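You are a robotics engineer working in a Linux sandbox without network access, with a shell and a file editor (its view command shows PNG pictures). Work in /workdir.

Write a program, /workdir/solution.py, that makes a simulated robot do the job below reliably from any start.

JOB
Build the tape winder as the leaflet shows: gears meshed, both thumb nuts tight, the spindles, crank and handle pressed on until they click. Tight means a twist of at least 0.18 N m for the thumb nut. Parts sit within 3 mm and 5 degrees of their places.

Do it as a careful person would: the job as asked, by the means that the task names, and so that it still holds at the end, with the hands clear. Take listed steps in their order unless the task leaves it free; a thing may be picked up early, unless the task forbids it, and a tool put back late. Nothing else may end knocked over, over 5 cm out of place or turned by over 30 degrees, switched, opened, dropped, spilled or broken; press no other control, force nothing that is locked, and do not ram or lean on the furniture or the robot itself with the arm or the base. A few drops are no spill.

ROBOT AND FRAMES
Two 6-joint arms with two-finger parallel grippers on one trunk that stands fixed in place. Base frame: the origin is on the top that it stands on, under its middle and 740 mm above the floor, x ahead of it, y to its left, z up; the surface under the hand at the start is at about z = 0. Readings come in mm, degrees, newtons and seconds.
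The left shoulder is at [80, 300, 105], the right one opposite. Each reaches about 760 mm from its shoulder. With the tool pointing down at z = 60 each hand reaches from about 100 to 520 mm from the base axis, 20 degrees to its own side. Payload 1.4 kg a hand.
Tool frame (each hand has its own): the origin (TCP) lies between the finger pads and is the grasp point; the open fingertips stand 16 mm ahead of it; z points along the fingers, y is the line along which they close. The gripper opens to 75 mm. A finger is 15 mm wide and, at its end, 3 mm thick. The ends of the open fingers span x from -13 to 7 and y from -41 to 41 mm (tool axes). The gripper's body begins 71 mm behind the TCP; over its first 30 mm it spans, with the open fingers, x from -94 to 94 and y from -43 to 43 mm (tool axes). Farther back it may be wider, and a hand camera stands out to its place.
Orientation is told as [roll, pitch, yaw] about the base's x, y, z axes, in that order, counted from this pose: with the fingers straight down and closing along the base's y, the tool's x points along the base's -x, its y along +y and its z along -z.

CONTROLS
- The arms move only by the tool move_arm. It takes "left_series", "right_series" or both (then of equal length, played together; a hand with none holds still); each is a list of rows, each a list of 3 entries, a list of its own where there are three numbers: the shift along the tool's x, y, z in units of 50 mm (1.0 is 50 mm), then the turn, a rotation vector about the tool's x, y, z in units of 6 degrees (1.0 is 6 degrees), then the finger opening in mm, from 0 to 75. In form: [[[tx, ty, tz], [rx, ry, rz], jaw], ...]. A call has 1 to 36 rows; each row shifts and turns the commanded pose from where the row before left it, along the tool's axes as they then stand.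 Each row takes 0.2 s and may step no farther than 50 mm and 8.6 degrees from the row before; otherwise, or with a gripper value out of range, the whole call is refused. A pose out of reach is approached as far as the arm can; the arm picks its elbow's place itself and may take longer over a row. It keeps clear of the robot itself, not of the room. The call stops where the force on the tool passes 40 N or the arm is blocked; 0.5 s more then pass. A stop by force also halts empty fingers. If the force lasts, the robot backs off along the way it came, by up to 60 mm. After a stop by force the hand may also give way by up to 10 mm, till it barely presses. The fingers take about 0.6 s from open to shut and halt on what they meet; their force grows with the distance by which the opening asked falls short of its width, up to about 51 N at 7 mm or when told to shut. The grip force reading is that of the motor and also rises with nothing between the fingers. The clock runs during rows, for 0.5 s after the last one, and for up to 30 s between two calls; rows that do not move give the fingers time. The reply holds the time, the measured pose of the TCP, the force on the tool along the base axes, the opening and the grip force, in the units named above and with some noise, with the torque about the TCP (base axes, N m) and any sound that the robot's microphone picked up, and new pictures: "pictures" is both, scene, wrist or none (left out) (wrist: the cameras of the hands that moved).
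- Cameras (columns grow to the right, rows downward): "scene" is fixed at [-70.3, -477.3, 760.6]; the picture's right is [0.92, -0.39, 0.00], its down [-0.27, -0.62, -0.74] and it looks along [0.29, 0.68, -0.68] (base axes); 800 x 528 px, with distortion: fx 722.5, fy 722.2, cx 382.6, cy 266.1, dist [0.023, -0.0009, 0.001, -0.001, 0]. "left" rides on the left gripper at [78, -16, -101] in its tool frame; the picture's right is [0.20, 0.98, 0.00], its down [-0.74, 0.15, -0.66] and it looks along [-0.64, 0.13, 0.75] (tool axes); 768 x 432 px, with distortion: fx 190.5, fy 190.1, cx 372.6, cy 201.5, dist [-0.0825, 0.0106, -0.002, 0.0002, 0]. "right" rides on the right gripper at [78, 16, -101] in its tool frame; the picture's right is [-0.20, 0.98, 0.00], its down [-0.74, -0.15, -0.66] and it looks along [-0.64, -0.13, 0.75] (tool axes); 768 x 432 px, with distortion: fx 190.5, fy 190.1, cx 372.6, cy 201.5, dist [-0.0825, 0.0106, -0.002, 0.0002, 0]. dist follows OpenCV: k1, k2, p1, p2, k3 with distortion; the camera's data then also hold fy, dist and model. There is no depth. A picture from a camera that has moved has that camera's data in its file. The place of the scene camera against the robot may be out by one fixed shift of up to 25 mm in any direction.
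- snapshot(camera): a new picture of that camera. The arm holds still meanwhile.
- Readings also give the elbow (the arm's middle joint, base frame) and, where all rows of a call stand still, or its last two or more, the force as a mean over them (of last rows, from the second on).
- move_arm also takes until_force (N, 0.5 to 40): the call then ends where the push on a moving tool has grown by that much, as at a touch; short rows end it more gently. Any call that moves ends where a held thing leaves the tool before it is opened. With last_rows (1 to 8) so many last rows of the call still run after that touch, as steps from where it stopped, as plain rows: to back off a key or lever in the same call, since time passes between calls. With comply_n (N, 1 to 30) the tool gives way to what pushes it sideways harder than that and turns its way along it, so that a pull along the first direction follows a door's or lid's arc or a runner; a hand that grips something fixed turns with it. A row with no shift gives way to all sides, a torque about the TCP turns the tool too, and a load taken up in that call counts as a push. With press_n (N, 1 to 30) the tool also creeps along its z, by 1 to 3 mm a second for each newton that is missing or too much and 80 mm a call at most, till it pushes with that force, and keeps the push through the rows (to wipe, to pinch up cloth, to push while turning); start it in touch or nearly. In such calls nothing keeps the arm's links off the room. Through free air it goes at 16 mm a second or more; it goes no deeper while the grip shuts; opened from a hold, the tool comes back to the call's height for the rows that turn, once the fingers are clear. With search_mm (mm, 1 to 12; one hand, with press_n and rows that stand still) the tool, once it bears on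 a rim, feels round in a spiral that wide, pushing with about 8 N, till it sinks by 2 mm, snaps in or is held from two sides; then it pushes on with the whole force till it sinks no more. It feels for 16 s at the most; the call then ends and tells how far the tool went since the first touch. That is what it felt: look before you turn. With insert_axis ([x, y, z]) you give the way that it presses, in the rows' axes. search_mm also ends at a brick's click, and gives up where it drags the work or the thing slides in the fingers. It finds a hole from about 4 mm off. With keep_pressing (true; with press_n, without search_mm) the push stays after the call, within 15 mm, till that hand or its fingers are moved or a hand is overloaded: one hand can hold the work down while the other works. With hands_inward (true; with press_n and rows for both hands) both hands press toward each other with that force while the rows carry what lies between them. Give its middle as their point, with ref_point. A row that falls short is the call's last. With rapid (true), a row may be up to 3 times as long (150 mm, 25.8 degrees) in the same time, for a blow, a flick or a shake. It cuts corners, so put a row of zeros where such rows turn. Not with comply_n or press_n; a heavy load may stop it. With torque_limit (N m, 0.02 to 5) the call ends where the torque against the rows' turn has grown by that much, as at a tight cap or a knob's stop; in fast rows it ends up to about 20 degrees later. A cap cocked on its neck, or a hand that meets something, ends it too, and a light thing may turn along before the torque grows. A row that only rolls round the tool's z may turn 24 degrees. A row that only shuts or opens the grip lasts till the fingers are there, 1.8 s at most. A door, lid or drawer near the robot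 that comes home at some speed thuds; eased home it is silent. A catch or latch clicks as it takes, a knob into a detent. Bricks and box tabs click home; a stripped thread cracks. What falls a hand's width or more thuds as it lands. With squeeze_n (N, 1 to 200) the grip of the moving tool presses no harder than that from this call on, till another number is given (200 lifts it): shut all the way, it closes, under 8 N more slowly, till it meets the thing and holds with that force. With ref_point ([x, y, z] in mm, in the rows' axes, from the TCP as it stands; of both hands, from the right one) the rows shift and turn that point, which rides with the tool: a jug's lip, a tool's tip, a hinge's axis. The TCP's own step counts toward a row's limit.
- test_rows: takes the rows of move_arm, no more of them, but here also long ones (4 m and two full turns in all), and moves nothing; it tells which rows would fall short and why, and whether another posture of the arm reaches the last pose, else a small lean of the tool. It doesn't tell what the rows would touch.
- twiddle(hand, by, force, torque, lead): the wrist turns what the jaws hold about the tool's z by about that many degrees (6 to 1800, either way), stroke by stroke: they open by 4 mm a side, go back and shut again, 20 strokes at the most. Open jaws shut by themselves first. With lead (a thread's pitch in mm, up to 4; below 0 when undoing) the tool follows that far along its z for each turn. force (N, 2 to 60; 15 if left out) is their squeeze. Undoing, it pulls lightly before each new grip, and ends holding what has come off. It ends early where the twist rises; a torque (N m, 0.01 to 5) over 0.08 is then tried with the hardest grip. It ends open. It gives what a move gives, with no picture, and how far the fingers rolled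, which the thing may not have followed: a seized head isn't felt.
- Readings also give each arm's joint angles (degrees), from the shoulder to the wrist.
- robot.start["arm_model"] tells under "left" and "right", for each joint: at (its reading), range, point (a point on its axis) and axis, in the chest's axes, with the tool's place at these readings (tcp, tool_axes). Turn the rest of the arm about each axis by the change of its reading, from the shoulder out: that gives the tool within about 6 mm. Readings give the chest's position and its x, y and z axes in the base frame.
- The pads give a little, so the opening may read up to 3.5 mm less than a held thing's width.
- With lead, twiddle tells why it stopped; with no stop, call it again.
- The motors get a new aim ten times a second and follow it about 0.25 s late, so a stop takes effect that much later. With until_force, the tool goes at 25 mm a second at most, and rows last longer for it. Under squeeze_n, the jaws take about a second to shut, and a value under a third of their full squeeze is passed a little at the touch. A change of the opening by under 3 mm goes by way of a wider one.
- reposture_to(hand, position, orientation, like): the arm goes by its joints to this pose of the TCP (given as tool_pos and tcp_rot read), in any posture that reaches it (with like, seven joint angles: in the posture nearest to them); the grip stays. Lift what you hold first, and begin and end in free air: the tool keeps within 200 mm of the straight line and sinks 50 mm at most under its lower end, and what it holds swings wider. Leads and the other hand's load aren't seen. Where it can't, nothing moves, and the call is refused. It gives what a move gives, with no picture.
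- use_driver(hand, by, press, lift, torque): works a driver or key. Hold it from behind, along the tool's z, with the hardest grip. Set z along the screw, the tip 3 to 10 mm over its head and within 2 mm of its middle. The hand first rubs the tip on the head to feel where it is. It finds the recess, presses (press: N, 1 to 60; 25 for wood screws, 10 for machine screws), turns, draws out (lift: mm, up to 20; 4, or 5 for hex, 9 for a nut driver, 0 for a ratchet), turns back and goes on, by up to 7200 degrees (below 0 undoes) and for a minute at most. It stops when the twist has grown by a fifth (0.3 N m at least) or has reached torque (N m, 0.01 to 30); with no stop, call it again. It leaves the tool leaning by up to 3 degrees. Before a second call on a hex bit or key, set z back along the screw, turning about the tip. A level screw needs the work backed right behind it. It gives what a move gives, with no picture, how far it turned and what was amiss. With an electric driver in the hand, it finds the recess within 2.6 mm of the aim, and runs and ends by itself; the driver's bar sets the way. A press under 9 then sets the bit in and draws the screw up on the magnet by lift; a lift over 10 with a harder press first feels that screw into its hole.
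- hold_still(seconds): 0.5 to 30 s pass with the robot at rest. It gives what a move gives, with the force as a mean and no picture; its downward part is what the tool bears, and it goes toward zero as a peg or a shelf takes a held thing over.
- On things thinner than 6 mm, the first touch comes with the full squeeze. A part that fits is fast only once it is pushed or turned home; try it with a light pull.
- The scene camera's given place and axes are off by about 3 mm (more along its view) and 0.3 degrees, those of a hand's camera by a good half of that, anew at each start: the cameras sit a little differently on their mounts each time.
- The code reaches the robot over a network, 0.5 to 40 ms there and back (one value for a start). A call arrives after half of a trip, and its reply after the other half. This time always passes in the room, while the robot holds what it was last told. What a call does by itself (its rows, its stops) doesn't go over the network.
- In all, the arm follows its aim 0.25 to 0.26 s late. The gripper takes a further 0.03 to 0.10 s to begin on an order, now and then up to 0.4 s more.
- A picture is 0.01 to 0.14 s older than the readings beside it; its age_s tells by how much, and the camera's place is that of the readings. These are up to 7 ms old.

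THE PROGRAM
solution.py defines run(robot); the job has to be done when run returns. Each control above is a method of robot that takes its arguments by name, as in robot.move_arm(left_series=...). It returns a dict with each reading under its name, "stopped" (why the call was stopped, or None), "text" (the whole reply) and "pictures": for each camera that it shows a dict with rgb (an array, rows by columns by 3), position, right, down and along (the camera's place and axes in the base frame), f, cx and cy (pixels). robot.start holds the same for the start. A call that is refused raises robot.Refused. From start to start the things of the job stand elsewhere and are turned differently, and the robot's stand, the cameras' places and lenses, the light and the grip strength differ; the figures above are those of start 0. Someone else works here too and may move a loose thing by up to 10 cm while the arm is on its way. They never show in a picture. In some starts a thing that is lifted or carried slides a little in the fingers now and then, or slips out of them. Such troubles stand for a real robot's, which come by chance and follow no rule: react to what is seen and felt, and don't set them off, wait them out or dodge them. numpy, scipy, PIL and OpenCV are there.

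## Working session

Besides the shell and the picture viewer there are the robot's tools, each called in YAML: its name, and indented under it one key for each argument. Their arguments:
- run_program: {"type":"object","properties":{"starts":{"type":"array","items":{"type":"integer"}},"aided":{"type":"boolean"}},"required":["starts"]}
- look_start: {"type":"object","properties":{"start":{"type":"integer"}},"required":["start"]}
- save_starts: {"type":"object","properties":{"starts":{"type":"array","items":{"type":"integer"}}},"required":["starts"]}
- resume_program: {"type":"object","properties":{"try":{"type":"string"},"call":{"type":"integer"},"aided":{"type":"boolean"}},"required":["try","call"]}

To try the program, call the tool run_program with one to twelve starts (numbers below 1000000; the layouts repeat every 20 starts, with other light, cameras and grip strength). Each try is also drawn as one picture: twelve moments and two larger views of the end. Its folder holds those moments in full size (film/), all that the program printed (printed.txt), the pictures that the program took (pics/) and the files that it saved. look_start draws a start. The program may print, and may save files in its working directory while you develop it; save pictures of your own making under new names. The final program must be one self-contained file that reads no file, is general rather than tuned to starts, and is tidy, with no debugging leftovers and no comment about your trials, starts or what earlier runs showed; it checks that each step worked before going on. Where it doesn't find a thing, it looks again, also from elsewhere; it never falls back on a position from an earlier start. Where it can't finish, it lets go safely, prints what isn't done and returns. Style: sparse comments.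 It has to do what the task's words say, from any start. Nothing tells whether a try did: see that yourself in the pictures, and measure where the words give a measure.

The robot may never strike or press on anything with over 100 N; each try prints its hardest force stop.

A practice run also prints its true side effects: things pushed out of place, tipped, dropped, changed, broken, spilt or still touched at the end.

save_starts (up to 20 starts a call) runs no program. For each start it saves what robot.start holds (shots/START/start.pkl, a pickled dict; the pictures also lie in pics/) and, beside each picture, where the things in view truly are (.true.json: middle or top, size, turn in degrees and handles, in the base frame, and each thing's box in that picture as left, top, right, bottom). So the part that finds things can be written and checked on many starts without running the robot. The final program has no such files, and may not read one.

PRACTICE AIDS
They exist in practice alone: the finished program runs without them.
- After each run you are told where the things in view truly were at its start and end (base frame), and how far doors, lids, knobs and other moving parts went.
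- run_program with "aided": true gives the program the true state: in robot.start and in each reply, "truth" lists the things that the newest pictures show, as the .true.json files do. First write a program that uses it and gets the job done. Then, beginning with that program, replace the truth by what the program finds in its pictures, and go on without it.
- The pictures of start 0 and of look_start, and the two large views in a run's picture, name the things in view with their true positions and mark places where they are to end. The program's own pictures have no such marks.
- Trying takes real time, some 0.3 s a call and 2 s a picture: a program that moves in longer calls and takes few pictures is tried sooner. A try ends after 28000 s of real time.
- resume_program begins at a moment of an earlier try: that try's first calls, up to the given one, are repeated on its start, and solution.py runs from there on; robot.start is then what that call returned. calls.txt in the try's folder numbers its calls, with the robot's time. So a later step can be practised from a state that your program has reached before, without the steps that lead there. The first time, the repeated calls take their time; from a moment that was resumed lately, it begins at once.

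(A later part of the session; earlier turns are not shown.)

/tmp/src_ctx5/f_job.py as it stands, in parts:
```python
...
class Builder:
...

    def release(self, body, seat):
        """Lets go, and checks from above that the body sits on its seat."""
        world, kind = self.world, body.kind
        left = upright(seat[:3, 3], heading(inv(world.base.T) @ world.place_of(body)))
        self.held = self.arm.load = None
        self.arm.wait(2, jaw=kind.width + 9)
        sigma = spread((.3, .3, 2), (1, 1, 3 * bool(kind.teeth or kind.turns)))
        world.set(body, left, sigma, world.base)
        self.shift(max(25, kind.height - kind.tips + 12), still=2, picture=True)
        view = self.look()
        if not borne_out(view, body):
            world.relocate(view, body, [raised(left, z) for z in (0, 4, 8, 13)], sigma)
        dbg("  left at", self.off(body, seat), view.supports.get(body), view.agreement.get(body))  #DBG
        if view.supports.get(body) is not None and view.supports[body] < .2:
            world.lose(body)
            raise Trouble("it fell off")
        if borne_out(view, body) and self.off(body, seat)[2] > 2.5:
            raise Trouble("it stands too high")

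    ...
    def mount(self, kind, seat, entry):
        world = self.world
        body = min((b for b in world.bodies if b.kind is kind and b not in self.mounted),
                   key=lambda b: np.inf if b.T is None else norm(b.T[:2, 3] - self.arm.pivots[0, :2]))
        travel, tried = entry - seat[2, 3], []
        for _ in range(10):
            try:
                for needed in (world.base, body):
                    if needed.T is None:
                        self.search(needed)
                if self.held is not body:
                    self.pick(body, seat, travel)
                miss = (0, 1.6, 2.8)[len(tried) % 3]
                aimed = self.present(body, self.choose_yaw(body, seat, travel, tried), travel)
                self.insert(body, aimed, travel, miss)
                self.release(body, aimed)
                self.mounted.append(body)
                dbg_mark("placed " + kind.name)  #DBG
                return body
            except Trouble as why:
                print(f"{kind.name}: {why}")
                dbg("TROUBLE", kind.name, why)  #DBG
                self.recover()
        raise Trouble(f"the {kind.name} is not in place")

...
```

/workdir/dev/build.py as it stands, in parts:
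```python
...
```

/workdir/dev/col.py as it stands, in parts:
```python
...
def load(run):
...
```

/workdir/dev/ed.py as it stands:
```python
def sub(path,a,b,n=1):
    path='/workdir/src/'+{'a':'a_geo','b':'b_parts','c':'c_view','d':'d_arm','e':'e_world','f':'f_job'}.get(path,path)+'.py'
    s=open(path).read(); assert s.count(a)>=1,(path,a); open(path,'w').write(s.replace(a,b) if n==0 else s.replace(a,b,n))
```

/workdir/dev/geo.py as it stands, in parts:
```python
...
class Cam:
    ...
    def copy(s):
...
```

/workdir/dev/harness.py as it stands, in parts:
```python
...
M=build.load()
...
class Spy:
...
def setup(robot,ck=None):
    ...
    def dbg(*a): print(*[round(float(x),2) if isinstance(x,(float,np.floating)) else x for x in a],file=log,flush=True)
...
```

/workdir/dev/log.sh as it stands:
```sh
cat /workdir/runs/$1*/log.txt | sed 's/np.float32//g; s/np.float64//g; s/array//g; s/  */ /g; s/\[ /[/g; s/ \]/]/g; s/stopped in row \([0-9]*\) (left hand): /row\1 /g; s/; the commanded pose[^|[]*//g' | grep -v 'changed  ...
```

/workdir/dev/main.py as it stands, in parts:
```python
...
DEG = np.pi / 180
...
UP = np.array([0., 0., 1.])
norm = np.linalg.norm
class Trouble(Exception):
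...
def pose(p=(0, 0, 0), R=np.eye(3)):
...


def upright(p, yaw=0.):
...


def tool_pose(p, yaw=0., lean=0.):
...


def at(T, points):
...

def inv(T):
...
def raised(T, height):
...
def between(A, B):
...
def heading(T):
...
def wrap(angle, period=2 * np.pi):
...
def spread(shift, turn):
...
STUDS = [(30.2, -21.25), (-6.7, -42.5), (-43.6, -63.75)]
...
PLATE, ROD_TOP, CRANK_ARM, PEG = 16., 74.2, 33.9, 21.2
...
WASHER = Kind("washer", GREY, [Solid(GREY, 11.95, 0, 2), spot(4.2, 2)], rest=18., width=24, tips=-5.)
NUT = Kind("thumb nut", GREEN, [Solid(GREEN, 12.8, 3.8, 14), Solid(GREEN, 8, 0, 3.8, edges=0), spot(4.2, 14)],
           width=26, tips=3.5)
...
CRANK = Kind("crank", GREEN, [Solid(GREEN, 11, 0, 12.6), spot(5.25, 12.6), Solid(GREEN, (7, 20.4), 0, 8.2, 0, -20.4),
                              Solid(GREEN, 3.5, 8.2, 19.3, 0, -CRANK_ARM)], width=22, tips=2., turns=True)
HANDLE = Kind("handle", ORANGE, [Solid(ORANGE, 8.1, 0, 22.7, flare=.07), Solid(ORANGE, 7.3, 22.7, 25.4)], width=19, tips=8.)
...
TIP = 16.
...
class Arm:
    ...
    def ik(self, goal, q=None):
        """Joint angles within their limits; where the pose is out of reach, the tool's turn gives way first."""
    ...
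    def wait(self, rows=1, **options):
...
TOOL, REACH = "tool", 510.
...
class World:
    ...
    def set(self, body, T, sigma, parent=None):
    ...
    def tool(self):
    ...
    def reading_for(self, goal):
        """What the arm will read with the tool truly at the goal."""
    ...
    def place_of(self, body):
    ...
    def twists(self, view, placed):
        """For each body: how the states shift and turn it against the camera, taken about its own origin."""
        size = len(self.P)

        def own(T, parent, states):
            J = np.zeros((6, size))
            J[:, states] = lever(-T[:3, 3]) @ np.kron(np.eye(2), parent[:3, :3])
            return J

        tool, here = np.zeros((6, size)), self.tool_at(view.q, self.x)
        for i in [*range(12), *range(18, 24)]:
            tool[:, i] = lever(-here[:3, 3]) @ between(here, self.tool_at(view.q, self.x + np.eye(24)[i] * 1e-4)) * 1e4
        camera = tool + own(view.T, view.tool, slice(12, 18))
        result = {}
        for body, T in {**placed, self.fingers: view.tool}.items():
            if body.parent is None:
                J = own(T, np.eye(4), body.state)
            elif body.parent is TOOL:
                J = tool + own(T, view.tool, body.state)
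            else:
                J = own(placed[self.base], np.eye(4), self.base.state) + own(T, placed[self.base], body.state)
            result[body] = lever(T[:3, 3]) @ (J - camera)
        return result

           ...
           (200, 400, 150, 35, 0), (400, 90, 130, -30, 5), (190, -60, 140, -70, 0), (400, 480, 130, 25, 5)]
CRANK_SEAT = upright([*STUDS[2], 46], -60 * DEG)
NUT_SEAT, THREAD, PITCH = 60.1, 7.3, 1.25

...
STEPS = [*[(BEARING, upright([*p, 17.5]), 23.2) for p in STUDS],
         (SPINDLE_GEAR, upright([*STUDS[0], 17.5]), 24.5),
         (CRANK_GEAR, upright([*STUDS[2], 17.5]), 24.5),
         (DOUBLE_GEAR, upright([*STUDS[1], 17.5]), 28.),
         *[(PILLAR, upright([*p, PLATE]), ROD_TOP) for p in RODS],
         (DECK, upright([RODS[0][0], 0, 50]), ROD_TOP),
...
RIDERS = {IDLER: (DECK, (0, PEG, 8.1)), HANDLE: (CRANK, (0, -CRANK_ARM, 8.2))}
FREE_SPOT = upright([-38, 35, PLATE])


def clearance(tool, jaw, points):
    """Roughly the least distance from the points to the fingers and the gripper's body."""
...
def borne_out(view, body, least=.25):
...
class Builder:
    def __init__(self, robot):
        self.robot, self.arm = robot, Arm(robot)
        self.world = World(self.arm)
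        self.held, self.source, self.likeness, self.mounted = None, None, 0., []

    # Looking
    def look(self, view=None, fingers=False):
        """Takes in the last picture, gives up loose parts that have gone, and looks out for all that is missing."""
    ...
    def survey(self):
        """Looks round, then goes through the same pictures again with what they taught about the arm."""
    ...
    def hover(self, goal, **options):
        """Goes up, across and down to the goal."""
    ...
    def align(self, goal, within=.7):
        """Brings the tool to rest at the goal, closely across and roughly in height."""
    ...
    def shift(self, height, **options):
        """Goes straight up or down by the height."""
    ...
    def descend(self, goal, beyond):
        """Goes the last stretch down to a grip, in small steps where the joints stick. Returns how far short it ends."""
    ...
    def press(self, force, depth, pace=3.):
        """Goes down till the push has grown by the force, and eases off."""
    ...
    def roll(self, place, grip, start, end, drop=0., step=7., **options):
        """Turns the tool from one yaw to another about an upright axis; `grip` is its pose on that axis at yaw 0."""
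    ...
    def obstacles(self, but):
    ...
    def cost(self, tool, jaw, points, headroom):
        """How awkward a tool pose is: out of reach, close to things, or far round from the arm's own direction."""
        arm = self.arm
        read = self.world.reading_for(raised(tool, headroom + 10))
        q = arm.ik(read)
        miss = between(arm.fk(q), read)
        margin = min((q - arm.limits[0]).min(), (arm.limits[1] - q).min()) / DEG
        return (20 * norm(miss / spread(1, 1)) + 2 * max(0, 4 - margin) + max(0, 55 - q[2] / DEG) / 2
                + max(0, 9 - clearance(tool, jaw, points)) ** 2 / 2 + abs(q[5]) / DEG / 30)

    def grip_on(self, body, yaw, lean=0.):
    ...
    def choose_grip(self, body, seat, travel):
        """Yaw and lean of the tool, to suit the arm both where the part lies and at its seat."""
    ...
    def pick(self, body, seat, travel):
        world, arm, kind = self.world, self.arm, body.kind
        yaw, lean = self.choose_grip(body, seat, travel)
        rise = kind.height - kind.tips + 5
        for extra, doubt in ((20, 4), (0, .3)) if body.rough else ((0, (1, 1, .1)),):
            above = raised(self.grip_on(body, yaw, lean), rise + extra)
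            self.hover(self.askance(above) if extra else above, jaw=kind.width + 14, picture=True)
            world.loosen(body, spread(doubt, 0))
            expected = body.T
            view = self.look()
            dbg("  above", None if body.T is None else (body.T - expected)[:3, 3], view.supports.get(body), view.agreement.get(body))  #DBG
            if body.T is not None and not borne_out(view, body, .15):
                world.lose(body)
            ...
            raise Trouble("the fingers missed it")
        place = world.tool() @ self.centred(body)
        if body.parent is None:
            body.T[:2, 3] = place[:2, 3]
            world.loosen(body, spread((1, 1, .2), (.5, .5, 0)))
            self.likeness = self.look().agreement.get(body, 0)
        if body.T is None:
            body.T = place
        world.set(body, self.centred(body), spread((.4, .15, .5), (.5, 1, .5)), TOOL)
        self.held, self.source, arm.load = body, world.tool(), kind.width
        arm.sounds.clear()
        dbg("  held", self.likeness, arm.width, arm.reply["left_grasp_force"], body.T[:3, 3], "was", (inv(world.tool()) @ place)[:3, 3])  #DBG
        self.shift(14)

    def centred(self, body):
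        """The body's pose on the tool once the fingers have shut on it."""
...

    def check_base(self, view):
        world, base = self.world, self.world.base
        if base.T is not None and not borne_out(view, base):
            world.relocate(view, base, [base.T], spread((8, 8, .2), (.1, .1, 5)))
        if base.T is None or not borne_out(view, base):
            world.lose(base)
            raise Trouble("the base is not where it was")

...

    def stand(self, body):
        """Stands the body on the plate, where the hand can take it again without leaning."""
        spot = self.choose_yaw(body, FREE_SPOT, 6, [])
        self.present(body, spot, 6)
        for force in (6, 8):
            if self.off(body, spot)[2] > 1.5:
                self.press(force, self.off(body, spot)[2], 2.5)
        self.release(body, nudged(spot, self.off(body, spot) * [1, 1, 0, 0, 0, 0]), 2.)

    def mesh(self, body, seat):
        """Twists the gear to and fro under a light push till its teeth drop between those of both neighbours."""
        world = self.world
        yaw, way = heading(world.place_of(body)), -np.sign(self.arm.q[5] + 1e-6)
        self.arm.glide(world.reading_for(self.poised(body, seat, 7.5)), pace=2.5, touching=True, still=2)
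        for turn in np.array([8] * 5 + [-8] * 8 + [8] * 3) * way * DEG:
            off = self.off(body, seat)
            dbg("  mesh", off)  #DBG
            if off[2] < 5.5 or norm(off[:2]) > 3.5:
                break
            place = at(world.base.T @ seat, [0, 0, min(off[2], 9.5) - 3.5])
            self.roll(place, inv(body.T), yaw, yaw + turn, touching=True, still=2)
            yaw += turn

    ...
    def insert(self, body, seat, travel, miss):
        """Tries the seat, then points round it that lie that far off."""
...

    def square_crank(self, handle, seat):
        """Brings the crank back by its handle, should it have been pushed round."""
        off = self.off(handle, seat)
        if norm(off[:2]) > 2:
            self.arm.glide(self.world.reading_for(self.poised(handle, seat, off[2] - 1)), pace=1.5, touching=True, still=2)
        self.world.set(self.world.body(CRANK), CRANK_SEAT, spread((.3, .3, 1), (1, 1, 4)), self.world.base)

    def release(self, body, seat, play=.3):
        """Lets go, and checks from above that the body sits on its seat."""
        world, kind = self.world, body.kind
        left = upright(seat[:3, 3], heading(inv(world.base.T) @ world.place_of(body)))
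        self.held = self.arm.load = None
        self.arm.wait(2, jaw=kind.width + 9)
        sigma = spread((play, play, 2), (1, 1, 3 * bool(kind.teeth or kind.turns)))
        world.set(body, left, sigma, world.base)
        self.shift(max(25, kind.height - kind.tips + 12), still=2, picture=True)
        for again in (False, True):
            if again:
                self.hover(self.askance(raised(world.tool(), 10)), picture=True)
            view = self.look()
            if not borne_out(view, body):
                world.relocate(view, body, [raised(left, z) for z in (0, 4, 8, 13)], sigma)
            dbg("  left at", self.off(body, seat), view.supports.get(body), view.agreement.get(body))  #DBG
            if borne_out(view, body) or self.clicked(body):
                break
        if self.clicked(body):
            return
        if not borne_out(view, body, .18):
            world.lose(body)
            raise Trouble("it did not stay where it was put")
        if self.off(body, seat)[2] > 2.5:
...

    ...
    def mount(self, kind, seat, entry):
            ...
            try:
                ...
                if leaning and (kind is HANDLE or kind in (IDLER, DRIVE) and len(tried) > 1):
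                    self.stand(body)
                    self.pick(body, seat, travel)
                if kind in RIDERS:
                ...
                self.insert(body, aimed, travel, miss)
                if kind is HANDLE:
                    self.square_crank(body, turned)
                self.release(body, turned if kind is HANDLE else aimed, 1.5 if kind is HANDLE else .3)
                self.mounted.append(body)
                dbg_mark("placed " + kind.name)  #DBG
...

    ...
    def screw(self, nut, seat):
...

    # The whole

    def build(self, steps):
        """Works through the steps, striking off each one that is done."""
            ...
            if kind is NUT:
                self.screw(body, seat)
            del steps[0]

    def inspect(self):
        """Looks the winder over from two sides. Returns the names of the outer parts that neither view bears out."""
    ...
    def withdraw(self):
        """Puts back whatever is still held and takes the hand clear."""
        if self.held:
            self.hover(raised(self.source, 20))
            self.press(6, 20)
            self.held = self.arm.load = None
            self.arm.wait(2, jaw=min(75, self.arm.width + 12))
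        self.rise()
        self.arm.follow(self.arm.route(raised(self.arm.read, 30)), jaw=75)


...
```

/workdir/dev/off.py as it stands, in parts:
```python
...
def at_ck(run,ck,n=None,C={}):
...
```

```bash
cd /workdir; for s in 44 49; do echo "#### $s"; sh dev/log.sh 017_start$s 170 | awk '/^cal/{p=1} p' | grep -v "at grip\|align" | head -75; done
```

```text
#### 44
cal [0.05 -0.36 -0.36 -2.49 1.18 -2.43] 1.88 [0.08 -0.36 0.43 0.24 0.46] [-0.87 -0.13 1.17] [-0.06 -0.45 0.01] [-0.29 0.03 -0.14]
found bearing 0.88 [250.87 21.19 16.46] -0.0 [(0.8)]
found bearing 0.59 [254.32 -41.71 9.31] 0.0 [(0.86)]
found bearing 0.55 [253.74 -105.33 11.01] 0.0 [(0.53)]
grip bearing 0.14 -55.66 0.0 [55.66 26.78 92.4 60.81 90. -0.]
 above [-0.22 -0.72 -0.39] 1.0 0.54
 above [0.95 0.1 -1.29] 1.0 0.62
 pic14 nu [-0.65 -0.32 -0.33] pilla13:0.4/0.0
 held 0.4 19.8 59.8 [0.01 0.04 15.68] was [-0.28 -0.68 15.39]
 in hand 19.8 [-0.08 0.01 15.64] [-0.38 0.74 55.55] 0.35 0.93
 over [0.28 0.71 9.69 0.12 -0.06 -0.38] [0. 0.]
 press 6 True [0.0, -1.4, 0.3] [-0.6 -0.4 -9.4] [0.76 -1.74 -5.26]
 in [-0.22 0.21 0.24 0.01 0.13 -0.38]
 left at [0. 0.1 -0.47 -0.15 -0.04 -0.38] 1.0 0.66
== placed bearing call 23 t=72.9 real=93
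found crank gear 0.93 [236.73 524.18 4.53] -4.68 [(0.79)]
found crank 0.91 [310.23 526.23 8.54] 2.82 [(0.8), (0.42)]
grip crank gear 3.51 51.78 0.0 [-51.77 16.04 107.58 56.38 90. -0.]
 above [1.04 -0.19 4.27] 0.97 0.82
 above [0.31 -0.15 0.59] 0.97 0.79
 held 0.81 18.6 59.8 [0.77 0.01 28.63] was [0.5 0.89 28.61]
 in hand 18.6 [0.66 0.05 28.26] [0.41 0.55 -57.] 0.93 0.9
 over [-0.13 0.49 9.97 0.05 0.16 -0.17] [0. 0.]
 press 6 True [0.2, 0.2, 0.7] [0.4 -0.7 -9.9] [1.58 -1.86 -5.71]
 in [0.43 -0.15 0.05 -0.03 0.21 -0.17]
 left at [0.05 0.09 -0.03 -0.07 -0.2 -0.09] 0.99 0.95
== placed crank gear call 38 t=117.7 real=133
grip crank 8.97 72.68 0.0 [-45.47 26.17 94.86 58.96 90. 27.2]
 above [-0.53 0.1 0.18] 0.96 0.91
 above [-0.05 -0.06 0.04] 0.98 0.82
 held 0.8 21.0 59.5 [0.04 -0.03 17.87] was [-0.17 -0.92 18.03]
yaw 7.8
 in hand 21.0 [-0.18 -0. 18.26] [0.08 0.45 -69.7] 0.71 0.98
 over [-0.29 -0.92 15.84 -0.01 -0.11 -0.19] [0. 0.]
 press 6 True [-1.2, 1.4, 0.4] [0.3 1.1 -16.6] [1.22 0.39 -12.35]
 in [-0. 0.32 -0.77 -0.11 -0.04 -0.19] snap
 left at [0. 0.2 -0.51 -0.43 0.24 0.2] 0.95 0.73
== placed crank call 52 t=157.4 real=169
grip handle 15.1 -48.68 28.0 [48.69 44.48 65.2 42.31 90. -0.]
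 above [0.79 -0.32 0.01] 1.0 0.49
 held 0.65 17.5 60.5 [7.02 -0.03 25.71] was [7.46 -0.94 25.56]
 [65 t=200.0] move_arm {} None left hand out of reach, approached as far as the arm can: row 17 (row 17: the arm would meet the robot's body; short by 17.0 mm and 0.0 deg
 pic65 nu [-0.24 0.28 0.06] beari8:0.4/0.0 idler15:0.5/0.8
 in hand 17.5 [7.23 -0.12 25.91] [12.35 -27.3 47.87] 0.62 0.8
 [66 t=204.3] move_arm {'until_force': 6} None left hand out of reach, approached as far as the arm can: row 5 (row 5: the arm would meet the robot's body; short by 4.0 m
 press 6 False [0.9, 0.3, 0.7] [-2. -0.8 80.3] [-2.46 0.5 4.15]
 press 8 False [1.4, 0.6, 1.9] [-3.5 0.3 5.3] [-2.88 -0.8 2.7]
 [71 t=225.6] move_arm {} None heard: thud [0.6, -1.1, 0.9]
 [72 t=226.5] move_arm {} None left hand out of reach, approached as far as the arm can: row 2 (row 2: joint 4 at its end (1 is at the shoulder); short by 12.0 mm and 0.0
 pic72 nu [-1.3 0.43 0.29] base0:1.0/0.1 spind2:0.8/0.3 doubl4:0.9/0.0 crank5:0.7/0.3 beari7:0.3/0.0 beari8:0.2/0.0 thumb9:0.5/0.2 thumb10:0.5/0.3 washe11:0.4/0.4 washe12
 left at [1.05 0.38 0.89 -0.1 0.09 -0.7] 0.92 0.6
grip handle 1.67 -19.82 0.0 [19.81 -6.09 129.81 56.28 90. -0.01]
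 above [-1.66 -0.32 -0.93] 0.99 0.58
 held 0.62 17.3 59.6 [-0.32 0.04 24.22] was [-0.32 0.04 24.22]
 in hand 17.3 [-0.54 0.09 23.42] [-0.42 0.22 48.36] 0.65 0.95
 over [0.29 0.67 15.49 0.04 0.05 0.08] [0. 0.]
 press 6 True [0.7, 0.3, 1.7] [-1.8 -0.2 -15.2] [-1.2 -0.86 -11.07]
 in [-1.47 0.1 0.14 -0.27 0.61 0.28] snap
 left at [-2.21 -0.28 -1.89 0.12 0.17 0.28] 0.93 0.46
== placed handle call 82 t=255.3 real=275
 pic84 nu [0.22 -0.2 -0.17] crank5:0.7/0.3 beari8:0.8/0.3
final [('crank gear', [((0.79), (0.98)), ((0.96), (0.82))]), ('crank', [((0.7), (0.26)), ((0.77), (0.46))]), ('handle', [((0.82), (0.32)), ((0.58), (0.44))])]
crank -62.22
#### 49
cal [-2.36 -0.17 1.74 1.75 -2.43 -1.88] 3.7 [0.29 -1.08 0.32 0.54 0.64] [-1.15 1.85 3.58] [-0.07 -0.2 -0.16] [-0.03 0.09 -0.19]
found bearing 0.9 [226.4 12.85 12.81] 0.0 [(0.72)]
found bearing 0.63 [227.74 -49.71 11.14] 0.0 [(0.76)]
grip bearing 0.35 -59.9 0.0 [59.9 25.86 94.98 59.15 90. 0.01]
gone bearing 7 0.0
 pic9 nu [-1.16 -0.83 0.4] beari7:0.0/0.0
 above [-0.84 0.49 2.65] 0.92 0.88
 above [0.23 0.2 0.32] 1.0 0.71
 held 0.56 20.1 54.2 [1.46 0.19 15.98] was [0.94 0.15 15.82]
found bearing 0.66 [232.65 -52.53 12.79] 0.02 [(0.32)]
 in hand 20.1 [1.43 0.12 16.73] [0.2 -0.25 59.99] 0.59 0.91
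 over [-0.89 0.75 7.96 0.05 -0.03 -0.03] [0. 0.]
 press 6 True [-1.6, 1.0, 0.2] [0.3 -0.5 -9.] [1.49 -1.91 -4.35]
 in [-0.53 0.43 -0.96 0.05 -0.03 -0.03]
 left at [-0.08 -0.06 -0.09 -0.12 -0.06 -0.03] 1.0 0.54
== placed bearing call 23 t=76.7 real=100
found crank gear 0.96 [235.73 551.94 -5.9] 0.78 [(0.6)]
found crank 0.86 [307.85 534.25 7.71] -11.44 [(0.78), (0.35)]
grip crank gear 4.45 55.31 0.0 [-55.3 22.04 103.59 54.36 90. 0.01]
 above [2.48 -4.53 17.89] 0.99 0.7
TROUBLE crank gear it is not where it was
grip crank gear 4.47 54.44 0.0 [-54.44 20.24 101.78 57.97 90. 0.01]
 above [-0.56 -0.04 0.56] 0.98 0.77
 above [-1.21 0.56 3.01] 0.98 0.85
 held 0.79 18.7 54.1 [1.42 0.31 27.85] was [1.12 0.2 28.18]
yaw 8.56
 in hand 18.7 [1.79 0.33 28.08] [0.42 0.4 -44.42] 0.92 0.9
 over [-0.25 -0.43 10.85 -0.28 -0.28 -0.14] [0. 0.]
 press 6 True [-1.6, 0.2, 0.0] [0.2 0.1 -11.4] [1.21 -1.09 -6.7]
 in [0. -0.01 -0.42 -0.14 -0.29 -0.14]
found bearing 0.64 [228.04 -108.25 17.43] 0.0 [(0.7)]
 left at [-0.17 -0.27 -0.09 -0.17 -0.04 -0.29] 0.98 0.91
== placed crank gear call 40 t=127.9 real=147
grip crank 8.92 59.14 0.0 [-45.21 27.7 92.68 59.61 90. 13.93]
 above [-0.78 0.03 0.79] 0.96 0.93
 above [0.16 0.08 -0.33] 0.97 0.82
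 held 0.79 20.9 54.3 [1.74 0.29 17.77] was [1.58 0.4 17.65]
yaw 8.34
 pic49 nu [-0.43 -0.3 0.2] beari7:0.6/0.3
 in hand 20.9 [1.91 0.28 18.15] [-0.16 0.09 -69.92] 0.78 0.99
 over [0.56 -0.8 13.12 0.06 -0.06 -0.15] [0. 0.]
 press 6 True [-0.8, -2.1, 0.1] [-0.7 0.7 -14.3] [0.17 -0.06 -9.55]
 in [-0.17 0.18 -1.03 0.13 0.05 -0.14] snap
 pic55 nu [-0.32 -0.34 -0.11] deck1:0.5/0.0 beari7:0.6/0.2
 left at [0.01 0.01 -0.94 -0.12 0.17 -0.07] 0.94 0.84
== placed crank call 55 t=171.6 real=188
grip handle 14.16 -50.89 24.0 [50.9 45.67 62.09 48.23 90. 0.]
 above [0.83 -0.63 -0.05] 1.0 0.53
 pic59 nu [-1.41 -0.24 -0.3] handl17:1.0/0.2
 held 0.2 17.3 54.0 [4.17 0.32 25.76] was [4.43 0.54 25.65]
 [61 t=201.5] move_arm {} None left hand out of reach, approached as far as the arm can: row 18 (row 18: the arm would meet the robot's body; short by 25.0 mm and 0.0 deg
 in hand 17.3 [4.08 0.3 24.92] [10.57 -22.54 49.53] 0.59 0.84
 [62 t=204.5] move_arm {'until_force': 6} None left hand out of reach, approached as far as the arm can: row 2 (row 2: the arm would meet the robot's body; short by 3.0 m
 press 6 False [0.2, -1.9, 1.2] [-0.9 1.4 58.2] [-1.06 -0.43 3.93]
 press 8 False [0.0, -0.9, 2.5] [-2.4 0. 6.4] [-1.03 0.58 2.4]
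 [67 t=221.3] move_arm {} None heard: thud [-0.5, 1.2, -1.9]
 left at [-0.79 0.39 -0.51 0.03 0.12 -0.28] 0.92 0.92
grip handle 1.69 -25.16 0.0 [25.17 -9.24 132.85 56.38 90. 0.01]
 pic69 nu [0.25 -0.27 -0.15] beari7:0.5/0.5
 above [0.05 0.02 -0.1] 1.0 0.77
 held 0.59 17.4 54.2 [1.24 0.31 23.8] was [1.24 0.31 23.8]
 pic76 nu [-0.36 -0.17 -0.03] beari7:0.9/0.3
 in hand 17.4 [1.29 0.31 23.92] [0.11 -0.48 50.] 0.66 0.91
 over [-0.28 0.23 15.89 0.14 0.1 0.] [0. 0.]
 press 6 True [-1.1, -0.3, 0.9] [-0.4 0.1 -16.4] [0.1 -0.52 -11.69]
 in [-0.58 0.6 -0.49 0.05 0.11 0.1] snap
 left at [-1.35 -0.96 -2.99 0.03 -0.21 0.1] 0.94 0.56
== placed handle call 82 t=259.4 real=280
 pic84 nu [0.85 -0.15 -0.06] beari7:0.5/0.3
final [('crank gear', [((0.85), (0.93)), ((0.95), (0.79))]), ('crank', [((0.84), (0.39)), ((0.82), (0.49))]), ('handle', [((0.83), (0.45)), ((0.82), (0.53))])]
crank -59.72
```

```bash
cd /workdir; ls pics shots | head -40; ls /tmp/*.png | head -40; ls runs | head -30 | tr '\n' ' '; python3 - <<'E'
import cv2
a=cv2.imread('/workdir/shots/0/pics/000_scene.png') if __import__('os').path.exists('/workdir/shots/0/pics/000_scene.png') else cv2.imread('/workdir/start0/pics/000_scene.png')
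cv2.imwrite('/tmp/m.png',cv2.resize(a[0:340,460:780],None,fx=4,fy=4,interpolation=cv2.INTER_CUBIC))
E
```

```text
pics:

shots:
0
1
10
11
12
13
14
15
16
17
18
19
2
3
4
5
6
7
8
9
/tmp/m.png
/tmp/m0.png
/tmp/m1.png
002_start0 003_start0 004_start0 004_start4 005_start0 006_start0 007_start0 007_start4 008_start0 009_start20 009_start24 010_start41 010_start42 011_start0 012_start42 013_start42 014_start41 014_start42 015_start42 015_start43 016_start44 016_start45 016_start46 016_start47 017_start44 017_start45 017_start48 017_start49 
```

```bash
cd /workdir; python3 - <<'E'
import cv2,numpy as np,glob,os
fs=sorted(glob.glob('runs/017_start49/film/*')); print(fs)
ims=[]
for f in fs[1:12:2]:
    a=cv2.imread(f); ims.append(a)
print(ims[0].shape)
cv2.imwrite('/tmp/m.png',np.vstack([np.hstack(ims[:2]),np.hstack(ims[2:4]),np.hstack(ims[4:6])]))
E
```

```text
['runs/017_start49/film/00_0s.png', 'runs/017_start49/film/01_26s.png', 'runs/017_start49/film/02_43s.png', 'runs/017_start49/film/03_62s.png', 'runs/017_start49/film/04_79s.png', 'runs/017_start49/film/05_97s.png', 'runs/017_start49/film/06_119s.png', 'runs/017_start49/film/07_135s.png', 'runs/017_start49/film/08_161s.png', 'runs/017_start49/film/09_202s.png', 'runs/017_start49/film/10_230s.png', 'runs/017_start49/film/11_270s.png']
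(400, 640, 3)
```

View /tmp/m.png

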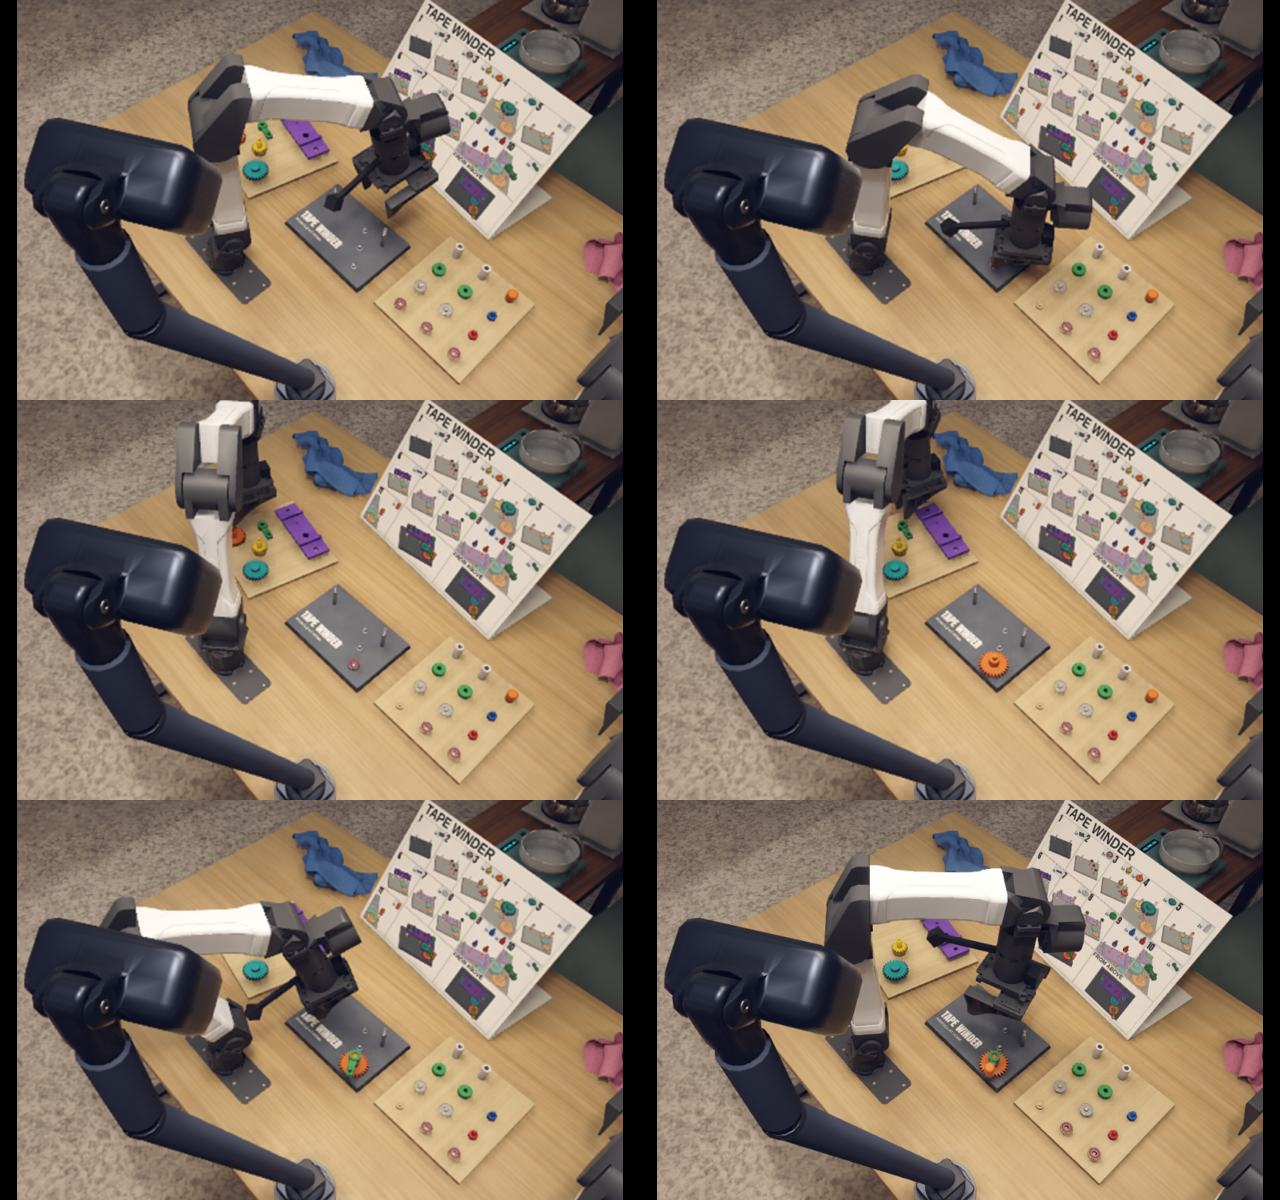

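```bash
cd /workdir; ls runs/002_start0/pics runs/003_start0/pics runs/004_start0/pics| head -60; python3 - <<'E'
import cv2,numpy as np,glob,os
ims=[]
for s in (0,4,9,12):
    a=cv2.imread(f'shots/{s}/pics/000_scene.png'); ims.append(cv2.resize(a[90:330,500:780],None,fx=2.6,fy=2.6,interpolation=cv2.INTER_CUBIC))
cv2.imwrite('/tmp/m.png',np.vstack([np.hstack(ims[:2]),np.hstack(ims[2:4])]))
E
```

```text
runs/002_start0/pics:
000_left.json
000_left.png
000_right.json
000_right.png
000_scene.json
000_scene.png
004_left.json
004_left.png
007_left.json
007_left.png
009_left.json
009_left.png
012_left.json
012_left.png
014_left.json
014_left.png
017_left.json
017_left.png
019_left.json
019_left.png
022_left.json
022_left.png
025_left.json
025_left.png
027_left.json
027_left.png
030_left.json
030_left.png

runs/003_start0/pics:
000_left.json
000_left.png
000_right.json
000_right.png
000_scene.json
000_scene.png

runs/004_start0/pics:
000_left.json
000_left.png
000_right.json
000_right.png
000_scene.json
000_scene.png
001_left.json
001_left.png
002_left.json
002_left.png
003_left.json
003_left.png
004_left.json
004_left.png
006_left.json
006_left.png
007_left.json
007_left.png
008_left.json
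008_left.png
010_left.json
```

```bash
cd /workdir; ls runs/001* runs/002_start0/ 2>/dev/null; python3 - <<'E'
import cv2,numpy as np,glob,os
fs=sorted(glob.glob('runs/002_start0/pics/0[0-9][1-9]_left.png')+glob.glob('runs/002_start0/pics/030_left.png'))
ims=[cv2.resize(cv2.imread(f),None,fx=.5,fy=.5) for f in fs]
for i,f in zip(ims,fs): cv2.putText(i,f[-12:],(5,20),0,.6,(0,255,255),1)
while len(ims)%3: ims.append(ims[0]*0)
cv2.imwrite('/tmp/m0.png',np.vstack([np.hstack(ims[i:i+3]) for i in range(0,len(ims),3)]))
E
```

```text
runs/002_start0/:
calls.txt
film
film.png
log.pkl
pics
printed.txt
solution.py
```

View /tmp/m.png

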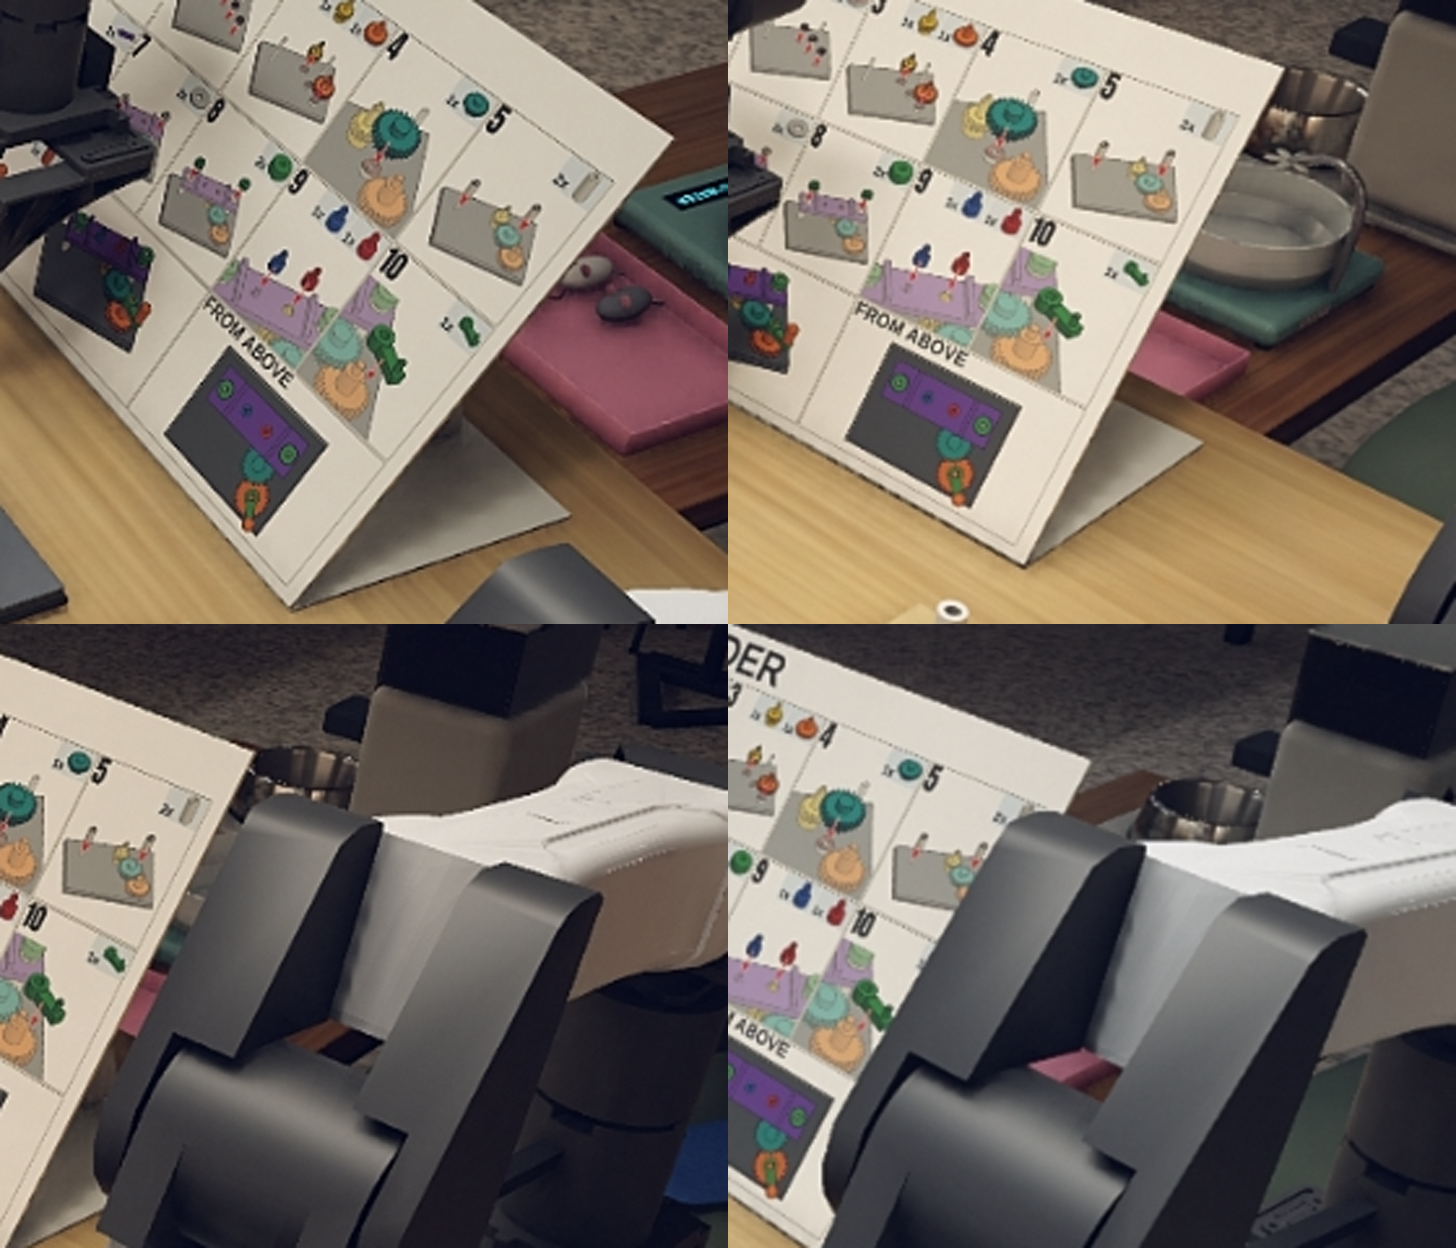

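```bash
cd /workdir; grep -h "out of reach" runs/017_start44/log.txt | cut -c1-420; grep -c "out of reach" runs/01[56]*/log.txt; grep -h "out of reach" runs/01[56]*/log.txt | cut -c1-260 | head; python3 - <<'E'
import sys; sys.path.insert(0,'/workdir/dev')
from off import *
b,v=at_ck('016_start45',392)
print(b.arm.limits/M.DEG)
import json
for s in range(20):
    t=json.load(open(f'/workdir/shots/{s}/pics/000_scene.true.json')); t=t if isinstance(t,list) else t.get('things',t)
    print(s,[(x.get('middle'),x.get('turn')) for x in t if 'base' in x['name']],end='; ')
E
```

```text
   [65 t=200.0] move_arm {} None left hand out of reach, approached as far as the arm can: row 17 (row 17: the arm would meet the robot's body; short by 17.0 mm and 0.0 degrees) [0.9, -2.4, 2.8]
   [66 t=204.3] move_arm {'until_force': 6} None left hand out of reach, approached as far as the arm can: row 5 (row 5: the arm would meet the robot's body; short by 4.0 mm and 0.0 degrees) [0.9, 0.3, 0.7]
   [72 t=226.5] move_arm {} None left hand out of reach, approached as far as the arm can: row 2 (row 2: joint 4 at its end (1 is at the shoulder); short by 12.0 mm and 0.0 degrees) [-1.3, -1.5, -5.0]
runs/015_start42/log.txt:0
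runs/015_start43/log.txt:0
runs/016_start44/log.txt:0
runs/016_start45/log.txt:0
runs/016_start46/log.txt:0
runs/016_start47/log.txt:0
[[-145.  -85.    5.  -85.    5. -115.]
 [ 170.  115.  172.   85.  175.  115.]]
0 [(None, None)]; 1 [(None, None)]; 2 [(None, None)]; 3 [(None, None)]; 4 [(None, None)]; 5 [(None, None)]; 6 [(None, None)]; 7 [(None, None)]; 8 [(None, None)]; 9 [(None, None)]; 10 [(None, None)]; 11 [(None, None)]; 12 [(None, None)]; 13 [(None, None)]; 14 [(None, None)]; 15 [(None, None)]; 16 [(None, None)]; 17 [(None, None)]; 18 [(None, None)]; 19 [(None, None)]; 
```

```bash
cd /workdir; cat > /tmp/e.py <<'E'
import sys,re; sys.path.insert(0,'/workdir/dev')
from ed import sub
p='/workdir/src/f_job.py'; s=open(p).read()
def cut(a,b):
    global s
    i=s.index(a); j=s.index(b,i); s=s[:i]+s[j:]
cut('    def stand(self, body):','    def mesh(')
cut('    def square_crank(','    def release(')
open(p,'w').write(s)
sub('f','''FREE_SPOT = upright([-38, 35, PLATE])
''','')
sub('f','''CRANK_SEAT = upright([*STUDS[2], 46], -60 * DEG)
''','''# The crank goes on with its end over the double gear's hub, which bears it while the handle is pressed on.
CRANK_SEAT, CRANK_AT_REST = upright([*STUDS[2], 46], 120 * DEG), -60 * DEG
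''')
sub('f','''        self.held, self.source, self.likeness, self.mounted = None, None, 0., []
''','''        self.held, self.likeness, self.mounted, self.sources = None, 0., [], {}
''')
sub('f','''                + max(0, 9 - clearance(tool, jaw, points)) ** 2 / 2 + abs(q[5]) / DEG / 30)''',
'''                + max(0, 9 - clearance(tool, jaw, points)) ** 2 / 2 + abs(q[5]) / DEG / 30
                + max(0, 85 - norm(at(tool, [78, 0, -101])[:2] - arm.pivots[0, :2])))''')
sub('f','''        """How awkward a tool pose is: out of reach, close to things, or far round from the arm's own direction."""''',
'''        """How awkward a tool pose is: out of reach, close to things, far round, or with the camera by the shoulder."""''')
sub('f','''        world.set(body, self.centred(body), spread((.4, .15, .5), (.5, 1, .5)), TOOL)
        self.held, self.source, arm.load = body, world.tool(), kind.width
''','''        if body.parent is None:
            self.sources[kind] = body.T
        world.set(body, self.centred(body), spread((.4, .15, .5), (.5, 1, .5)), TOOL)
        self.held, arm.load = body, kind.width
''')
sub('f','''    def check_base(self, view):''','''    def put_down(self, place):
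        """Stands the held body at a free place on the table, turned as it was found."""
        world, body = self.world, self.held
        self.hover(upright(place + UP * 10, heading(self.sources[body.kind])) @ inv(body.T))
        for force in (6, 8):
            gap = world.place_of(body)[2, 3] - place[2]
            if gap > 1.5:
                self.press(force, gap, 2.5)
        T = world.place_of(body)
        dbg("  put down", T[:3, 3] - place)  #DBG
        self.held = self.arm.load = None
        self.arm.wait(2, jaw=body.kind.width + 12)
        world.set(body, upright([*T[:2, 3], place[2]], heading(T)), spread((2, 2, .3), 0))
        self.shift(body.kind.height - body.kind.tips + 8)

    def check_base(self, view):''')
sub('f','''                    self.stand(body)
''','''                    self.put_down(self.sources[NUT][:3, 3])
''')
sub('f','''                if kind is HANDLE:
                    self.square_crank(body, turned)
                self.release(body, turned if kind is HANDLE else aimed, 1.5 if kind is HANDLE else .3)
''','''                self.release(body, aimed)
''')
sub('f','''    def release(self, body, seat, play=.3):''','''    def release(self, body, seat):''')
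sub('f','''        sigma = spread((play, play, 2), (1, 1, 3 * bool(kind.teeth or kind.turns)))
''','''        play = 2 if kind is HANDLE else .3
        sigma = spread((play, play, 2), (1, 1, 3 * bool(kind.teeth or kind.turns)))
''')
sub('f','''        for extra, doubt in ((20, 4), (0, .3))''','''        for extra, doubt in ((28, 4), (0, .3))''')
sub('f','''            self.hover(raised(self.source, 20))
            self.press(6, 20)
            self.held = self.arm.load = None
            self.arm.wait(2, jaw=min(75, self.arm.width + 12))
''','''            self.put_down(self.sources[self.held.kind][:3, 3])
''')
sub('f','''    # The whole
''','''    # The crank

    def crank_angle(self):
        x, y = self.world.body(HANDLE).T[:2, 3] - STUDS[2]
        return np.arctan2(x, -y)

    def turn_crank(self):
        """Pushes the crank round, with its handle loose between the fingers, till it points as in the leaflet."""
        world, crank, handle = self.world, self.world.body(CRANK), self.world.body(HANDLE)
        grip = tool_pose((0, -CRANK_ARM, 22 + TIP), -90 * DEG)
        rest = upright(CRANK_SEAT[:3, 3], CRANK_AT_REST)
        for _ in range(4):
            left = wrap(self.crank_angle() - CRANK_AT_REST - np.pi / 2) + np.pi / 2
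            dbg("crank off", left / DEG, wrap(heading(crank.T) - CRANK_AT_REST) / DEG, handle.T[:3, 3])  #DBG
            if abs(left) < 2.5 * DEG:
                return
            place, end = at(world.base.T, rest[:3, 3]), heading(world.base.T @ rest)
            start = upright(place, end + left) @ grip
            self.hover(raised(start, 18), jaw=HANDLE.width + 14)
            self.align(raised(start, 18), 1.2)
            self.descend(start, 4)
            self.arm.wait(1, jaw=HANDLE.width + 2.5)
            self.roll(place, grip, end + left, end - np.sign(left) * 2 * DEG, step=4, still=2)
            dbg("  turned", between(world.tool(), upright(place, end) @ grip), self.arm.width, self.arm.reply["left_force"])  #DBG
            self.arm.wait(1, jaw=HANDLE.width + 14)
            world.set(crank, rest, spread((.3, .3, .5), (.5, .5, 6)), world.base)
            world.set(handle, rest @ pose(RIDERS[HANDLE][1]), spread((3, 3, .5), (.5, .5, 0)), world.base)
            self.shift(35, still=2, picture=True)
            view = self.look()
            dbg("  seen", [(view.supports.get(b), view.agreement.get(b)) for b in (crank, handle)])  #DBG
            if not borne_out(view, handle, .15):
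                break
        raise Trouble("the crank does not point as in the leaflet")

    # The whole
''')
sub('f','''                self.screw(body, seat)
''','''                self.screw(body, seat)
            if kind is HANDLE:
                self.turn_crank()
''')
E
python3 /tmp/e.py
cat > solution.py <<'E'
import sys; sys.path.insert(0,'/workdir/dev')
from harness import *
from main import *
def run(robot):
    b=setup(robot); b.survey()
    nut=max((o for o in b.world.bodies if o.kind is NUT),key=lambda o:o.T[1,3]); p=nut.T.copy(); p[1,3]-=31; p[0,3]+=25
    b.sources[NUT]=upright([*b.world.body(CRANK).T[:2,3],9])
    try: b.build([STEPS[i] for i in (1,2,4,5,15,16)]); print(b.inspect())
    except Trouble as e: print(e)
    b.withdraw()
E
python3 - <<'E'
import sys; sys.path.insert(0,'/workdir/dev')
from off import *
from main import *
for run,ck in (('016_start45',392),('016_start44',374)):
    b,v=at_ck(run,ck); b.sources={}
    w=b.world; c=w.body(CRANK); print(heading(c.T)/DEG)
    y,l=b.choose_grip(c,CRANK_SEAT,9.5); g=b.grip_on(c,y,l); T=w.base.T@CRANK_SEAT@inv(inv(g)@c.T); print(b.arm.ik(T)/DEG,clearance(T,31,b.obstacles(c)))
    grip = tool_pose((0, -CRANK_ARM, 22 + TIP), -90 * DEG)
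    for h in range(120,-61,-30):
        T=w.base.T@upright(CRANK_SEAT[:3,3],h*DEG)@grip; print(h,b.arm.ik(w.reading_for(T))/DEG,round(clearance(T,33,b.obstacles(c)),1))
E
```

```text
-6.575126091934728
grip crank 11.44 83.42 0.0 [-46.31  23.86  98.28  57.85  89.99  37.12]
[ 49.88  -5.33 123.61  61.72  89.93 -99.2 ] 5.294991468749366
120 [ 25.33   4.02 109.41  63.85  89.65  57.03] 10.5
90 [ 30.93   9.88 102.68  64.62  89.6   32.62] 7.4
60 [37.7  12.68 99.14 65.23 89.54  9.4 ] 10.0
30 [ 44.74  12.05  99.77  65.11  89.5  -13.56] 11.9
0 [ 51.23   8.08 104.39  64.36  89.47 -37.07] 21.6
-30 [ 56.17   1.29 111.75  63.73  89.46 -62.12] 21.6
-60 [ 58.06  -7.34 120.04  64.14  89.46 -90.24] 21.5
2.591907374978811
grip crank 10.85 112.59 0.0 [-48.66  21.81 101.17  57.02  90.    63.92]
[ 56.11  -7.16 125.22  61.92  89.94 -82.15] 5.5467754014208595
120 [ 29.08   0.51 114.12  68.27  88.17  53.56] 10.5
90 [ 35.36   5.96 108.24  68.6   88.12  29.84] 7.3
60 [ 42.69   8.32 105.47  68.93  88.06   7.16] 10.6
30 [ 50.18   7.32 106.54  68.78  88.02 -15.34] 11.9
0 [ 57.04   3.09 111.15  68.35  87.98 -38.49] 21.4
-30 [ 62.19  -3.92 118.13  68.36  87.96 -63.33] 21.2
-60 [ 63.96 -12.79 125.78  69.68  87.96 -91.56] 21.2
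```

```bash
cd /workdir; cat > solution.py <<'E'
import sys; sys.path.insert(0,'/workdir/dev')
from harness import *
from main import *
def run(robot):
    b=setup(robot); b.survey()
    p=np.mean([o.T[:3,3] for o in b.world.bodies if o.kind in (NUT,WASHER)],0)
    b.sources[NUT]=upright([*p[:2],9])
    try: b.build([STEPS[i] for i in (1,2,4,5,15,16)]); print(b.inspect())
    except Trouble as e: print(e)
    b.withdraw()
E
```

```text
(no output)
```

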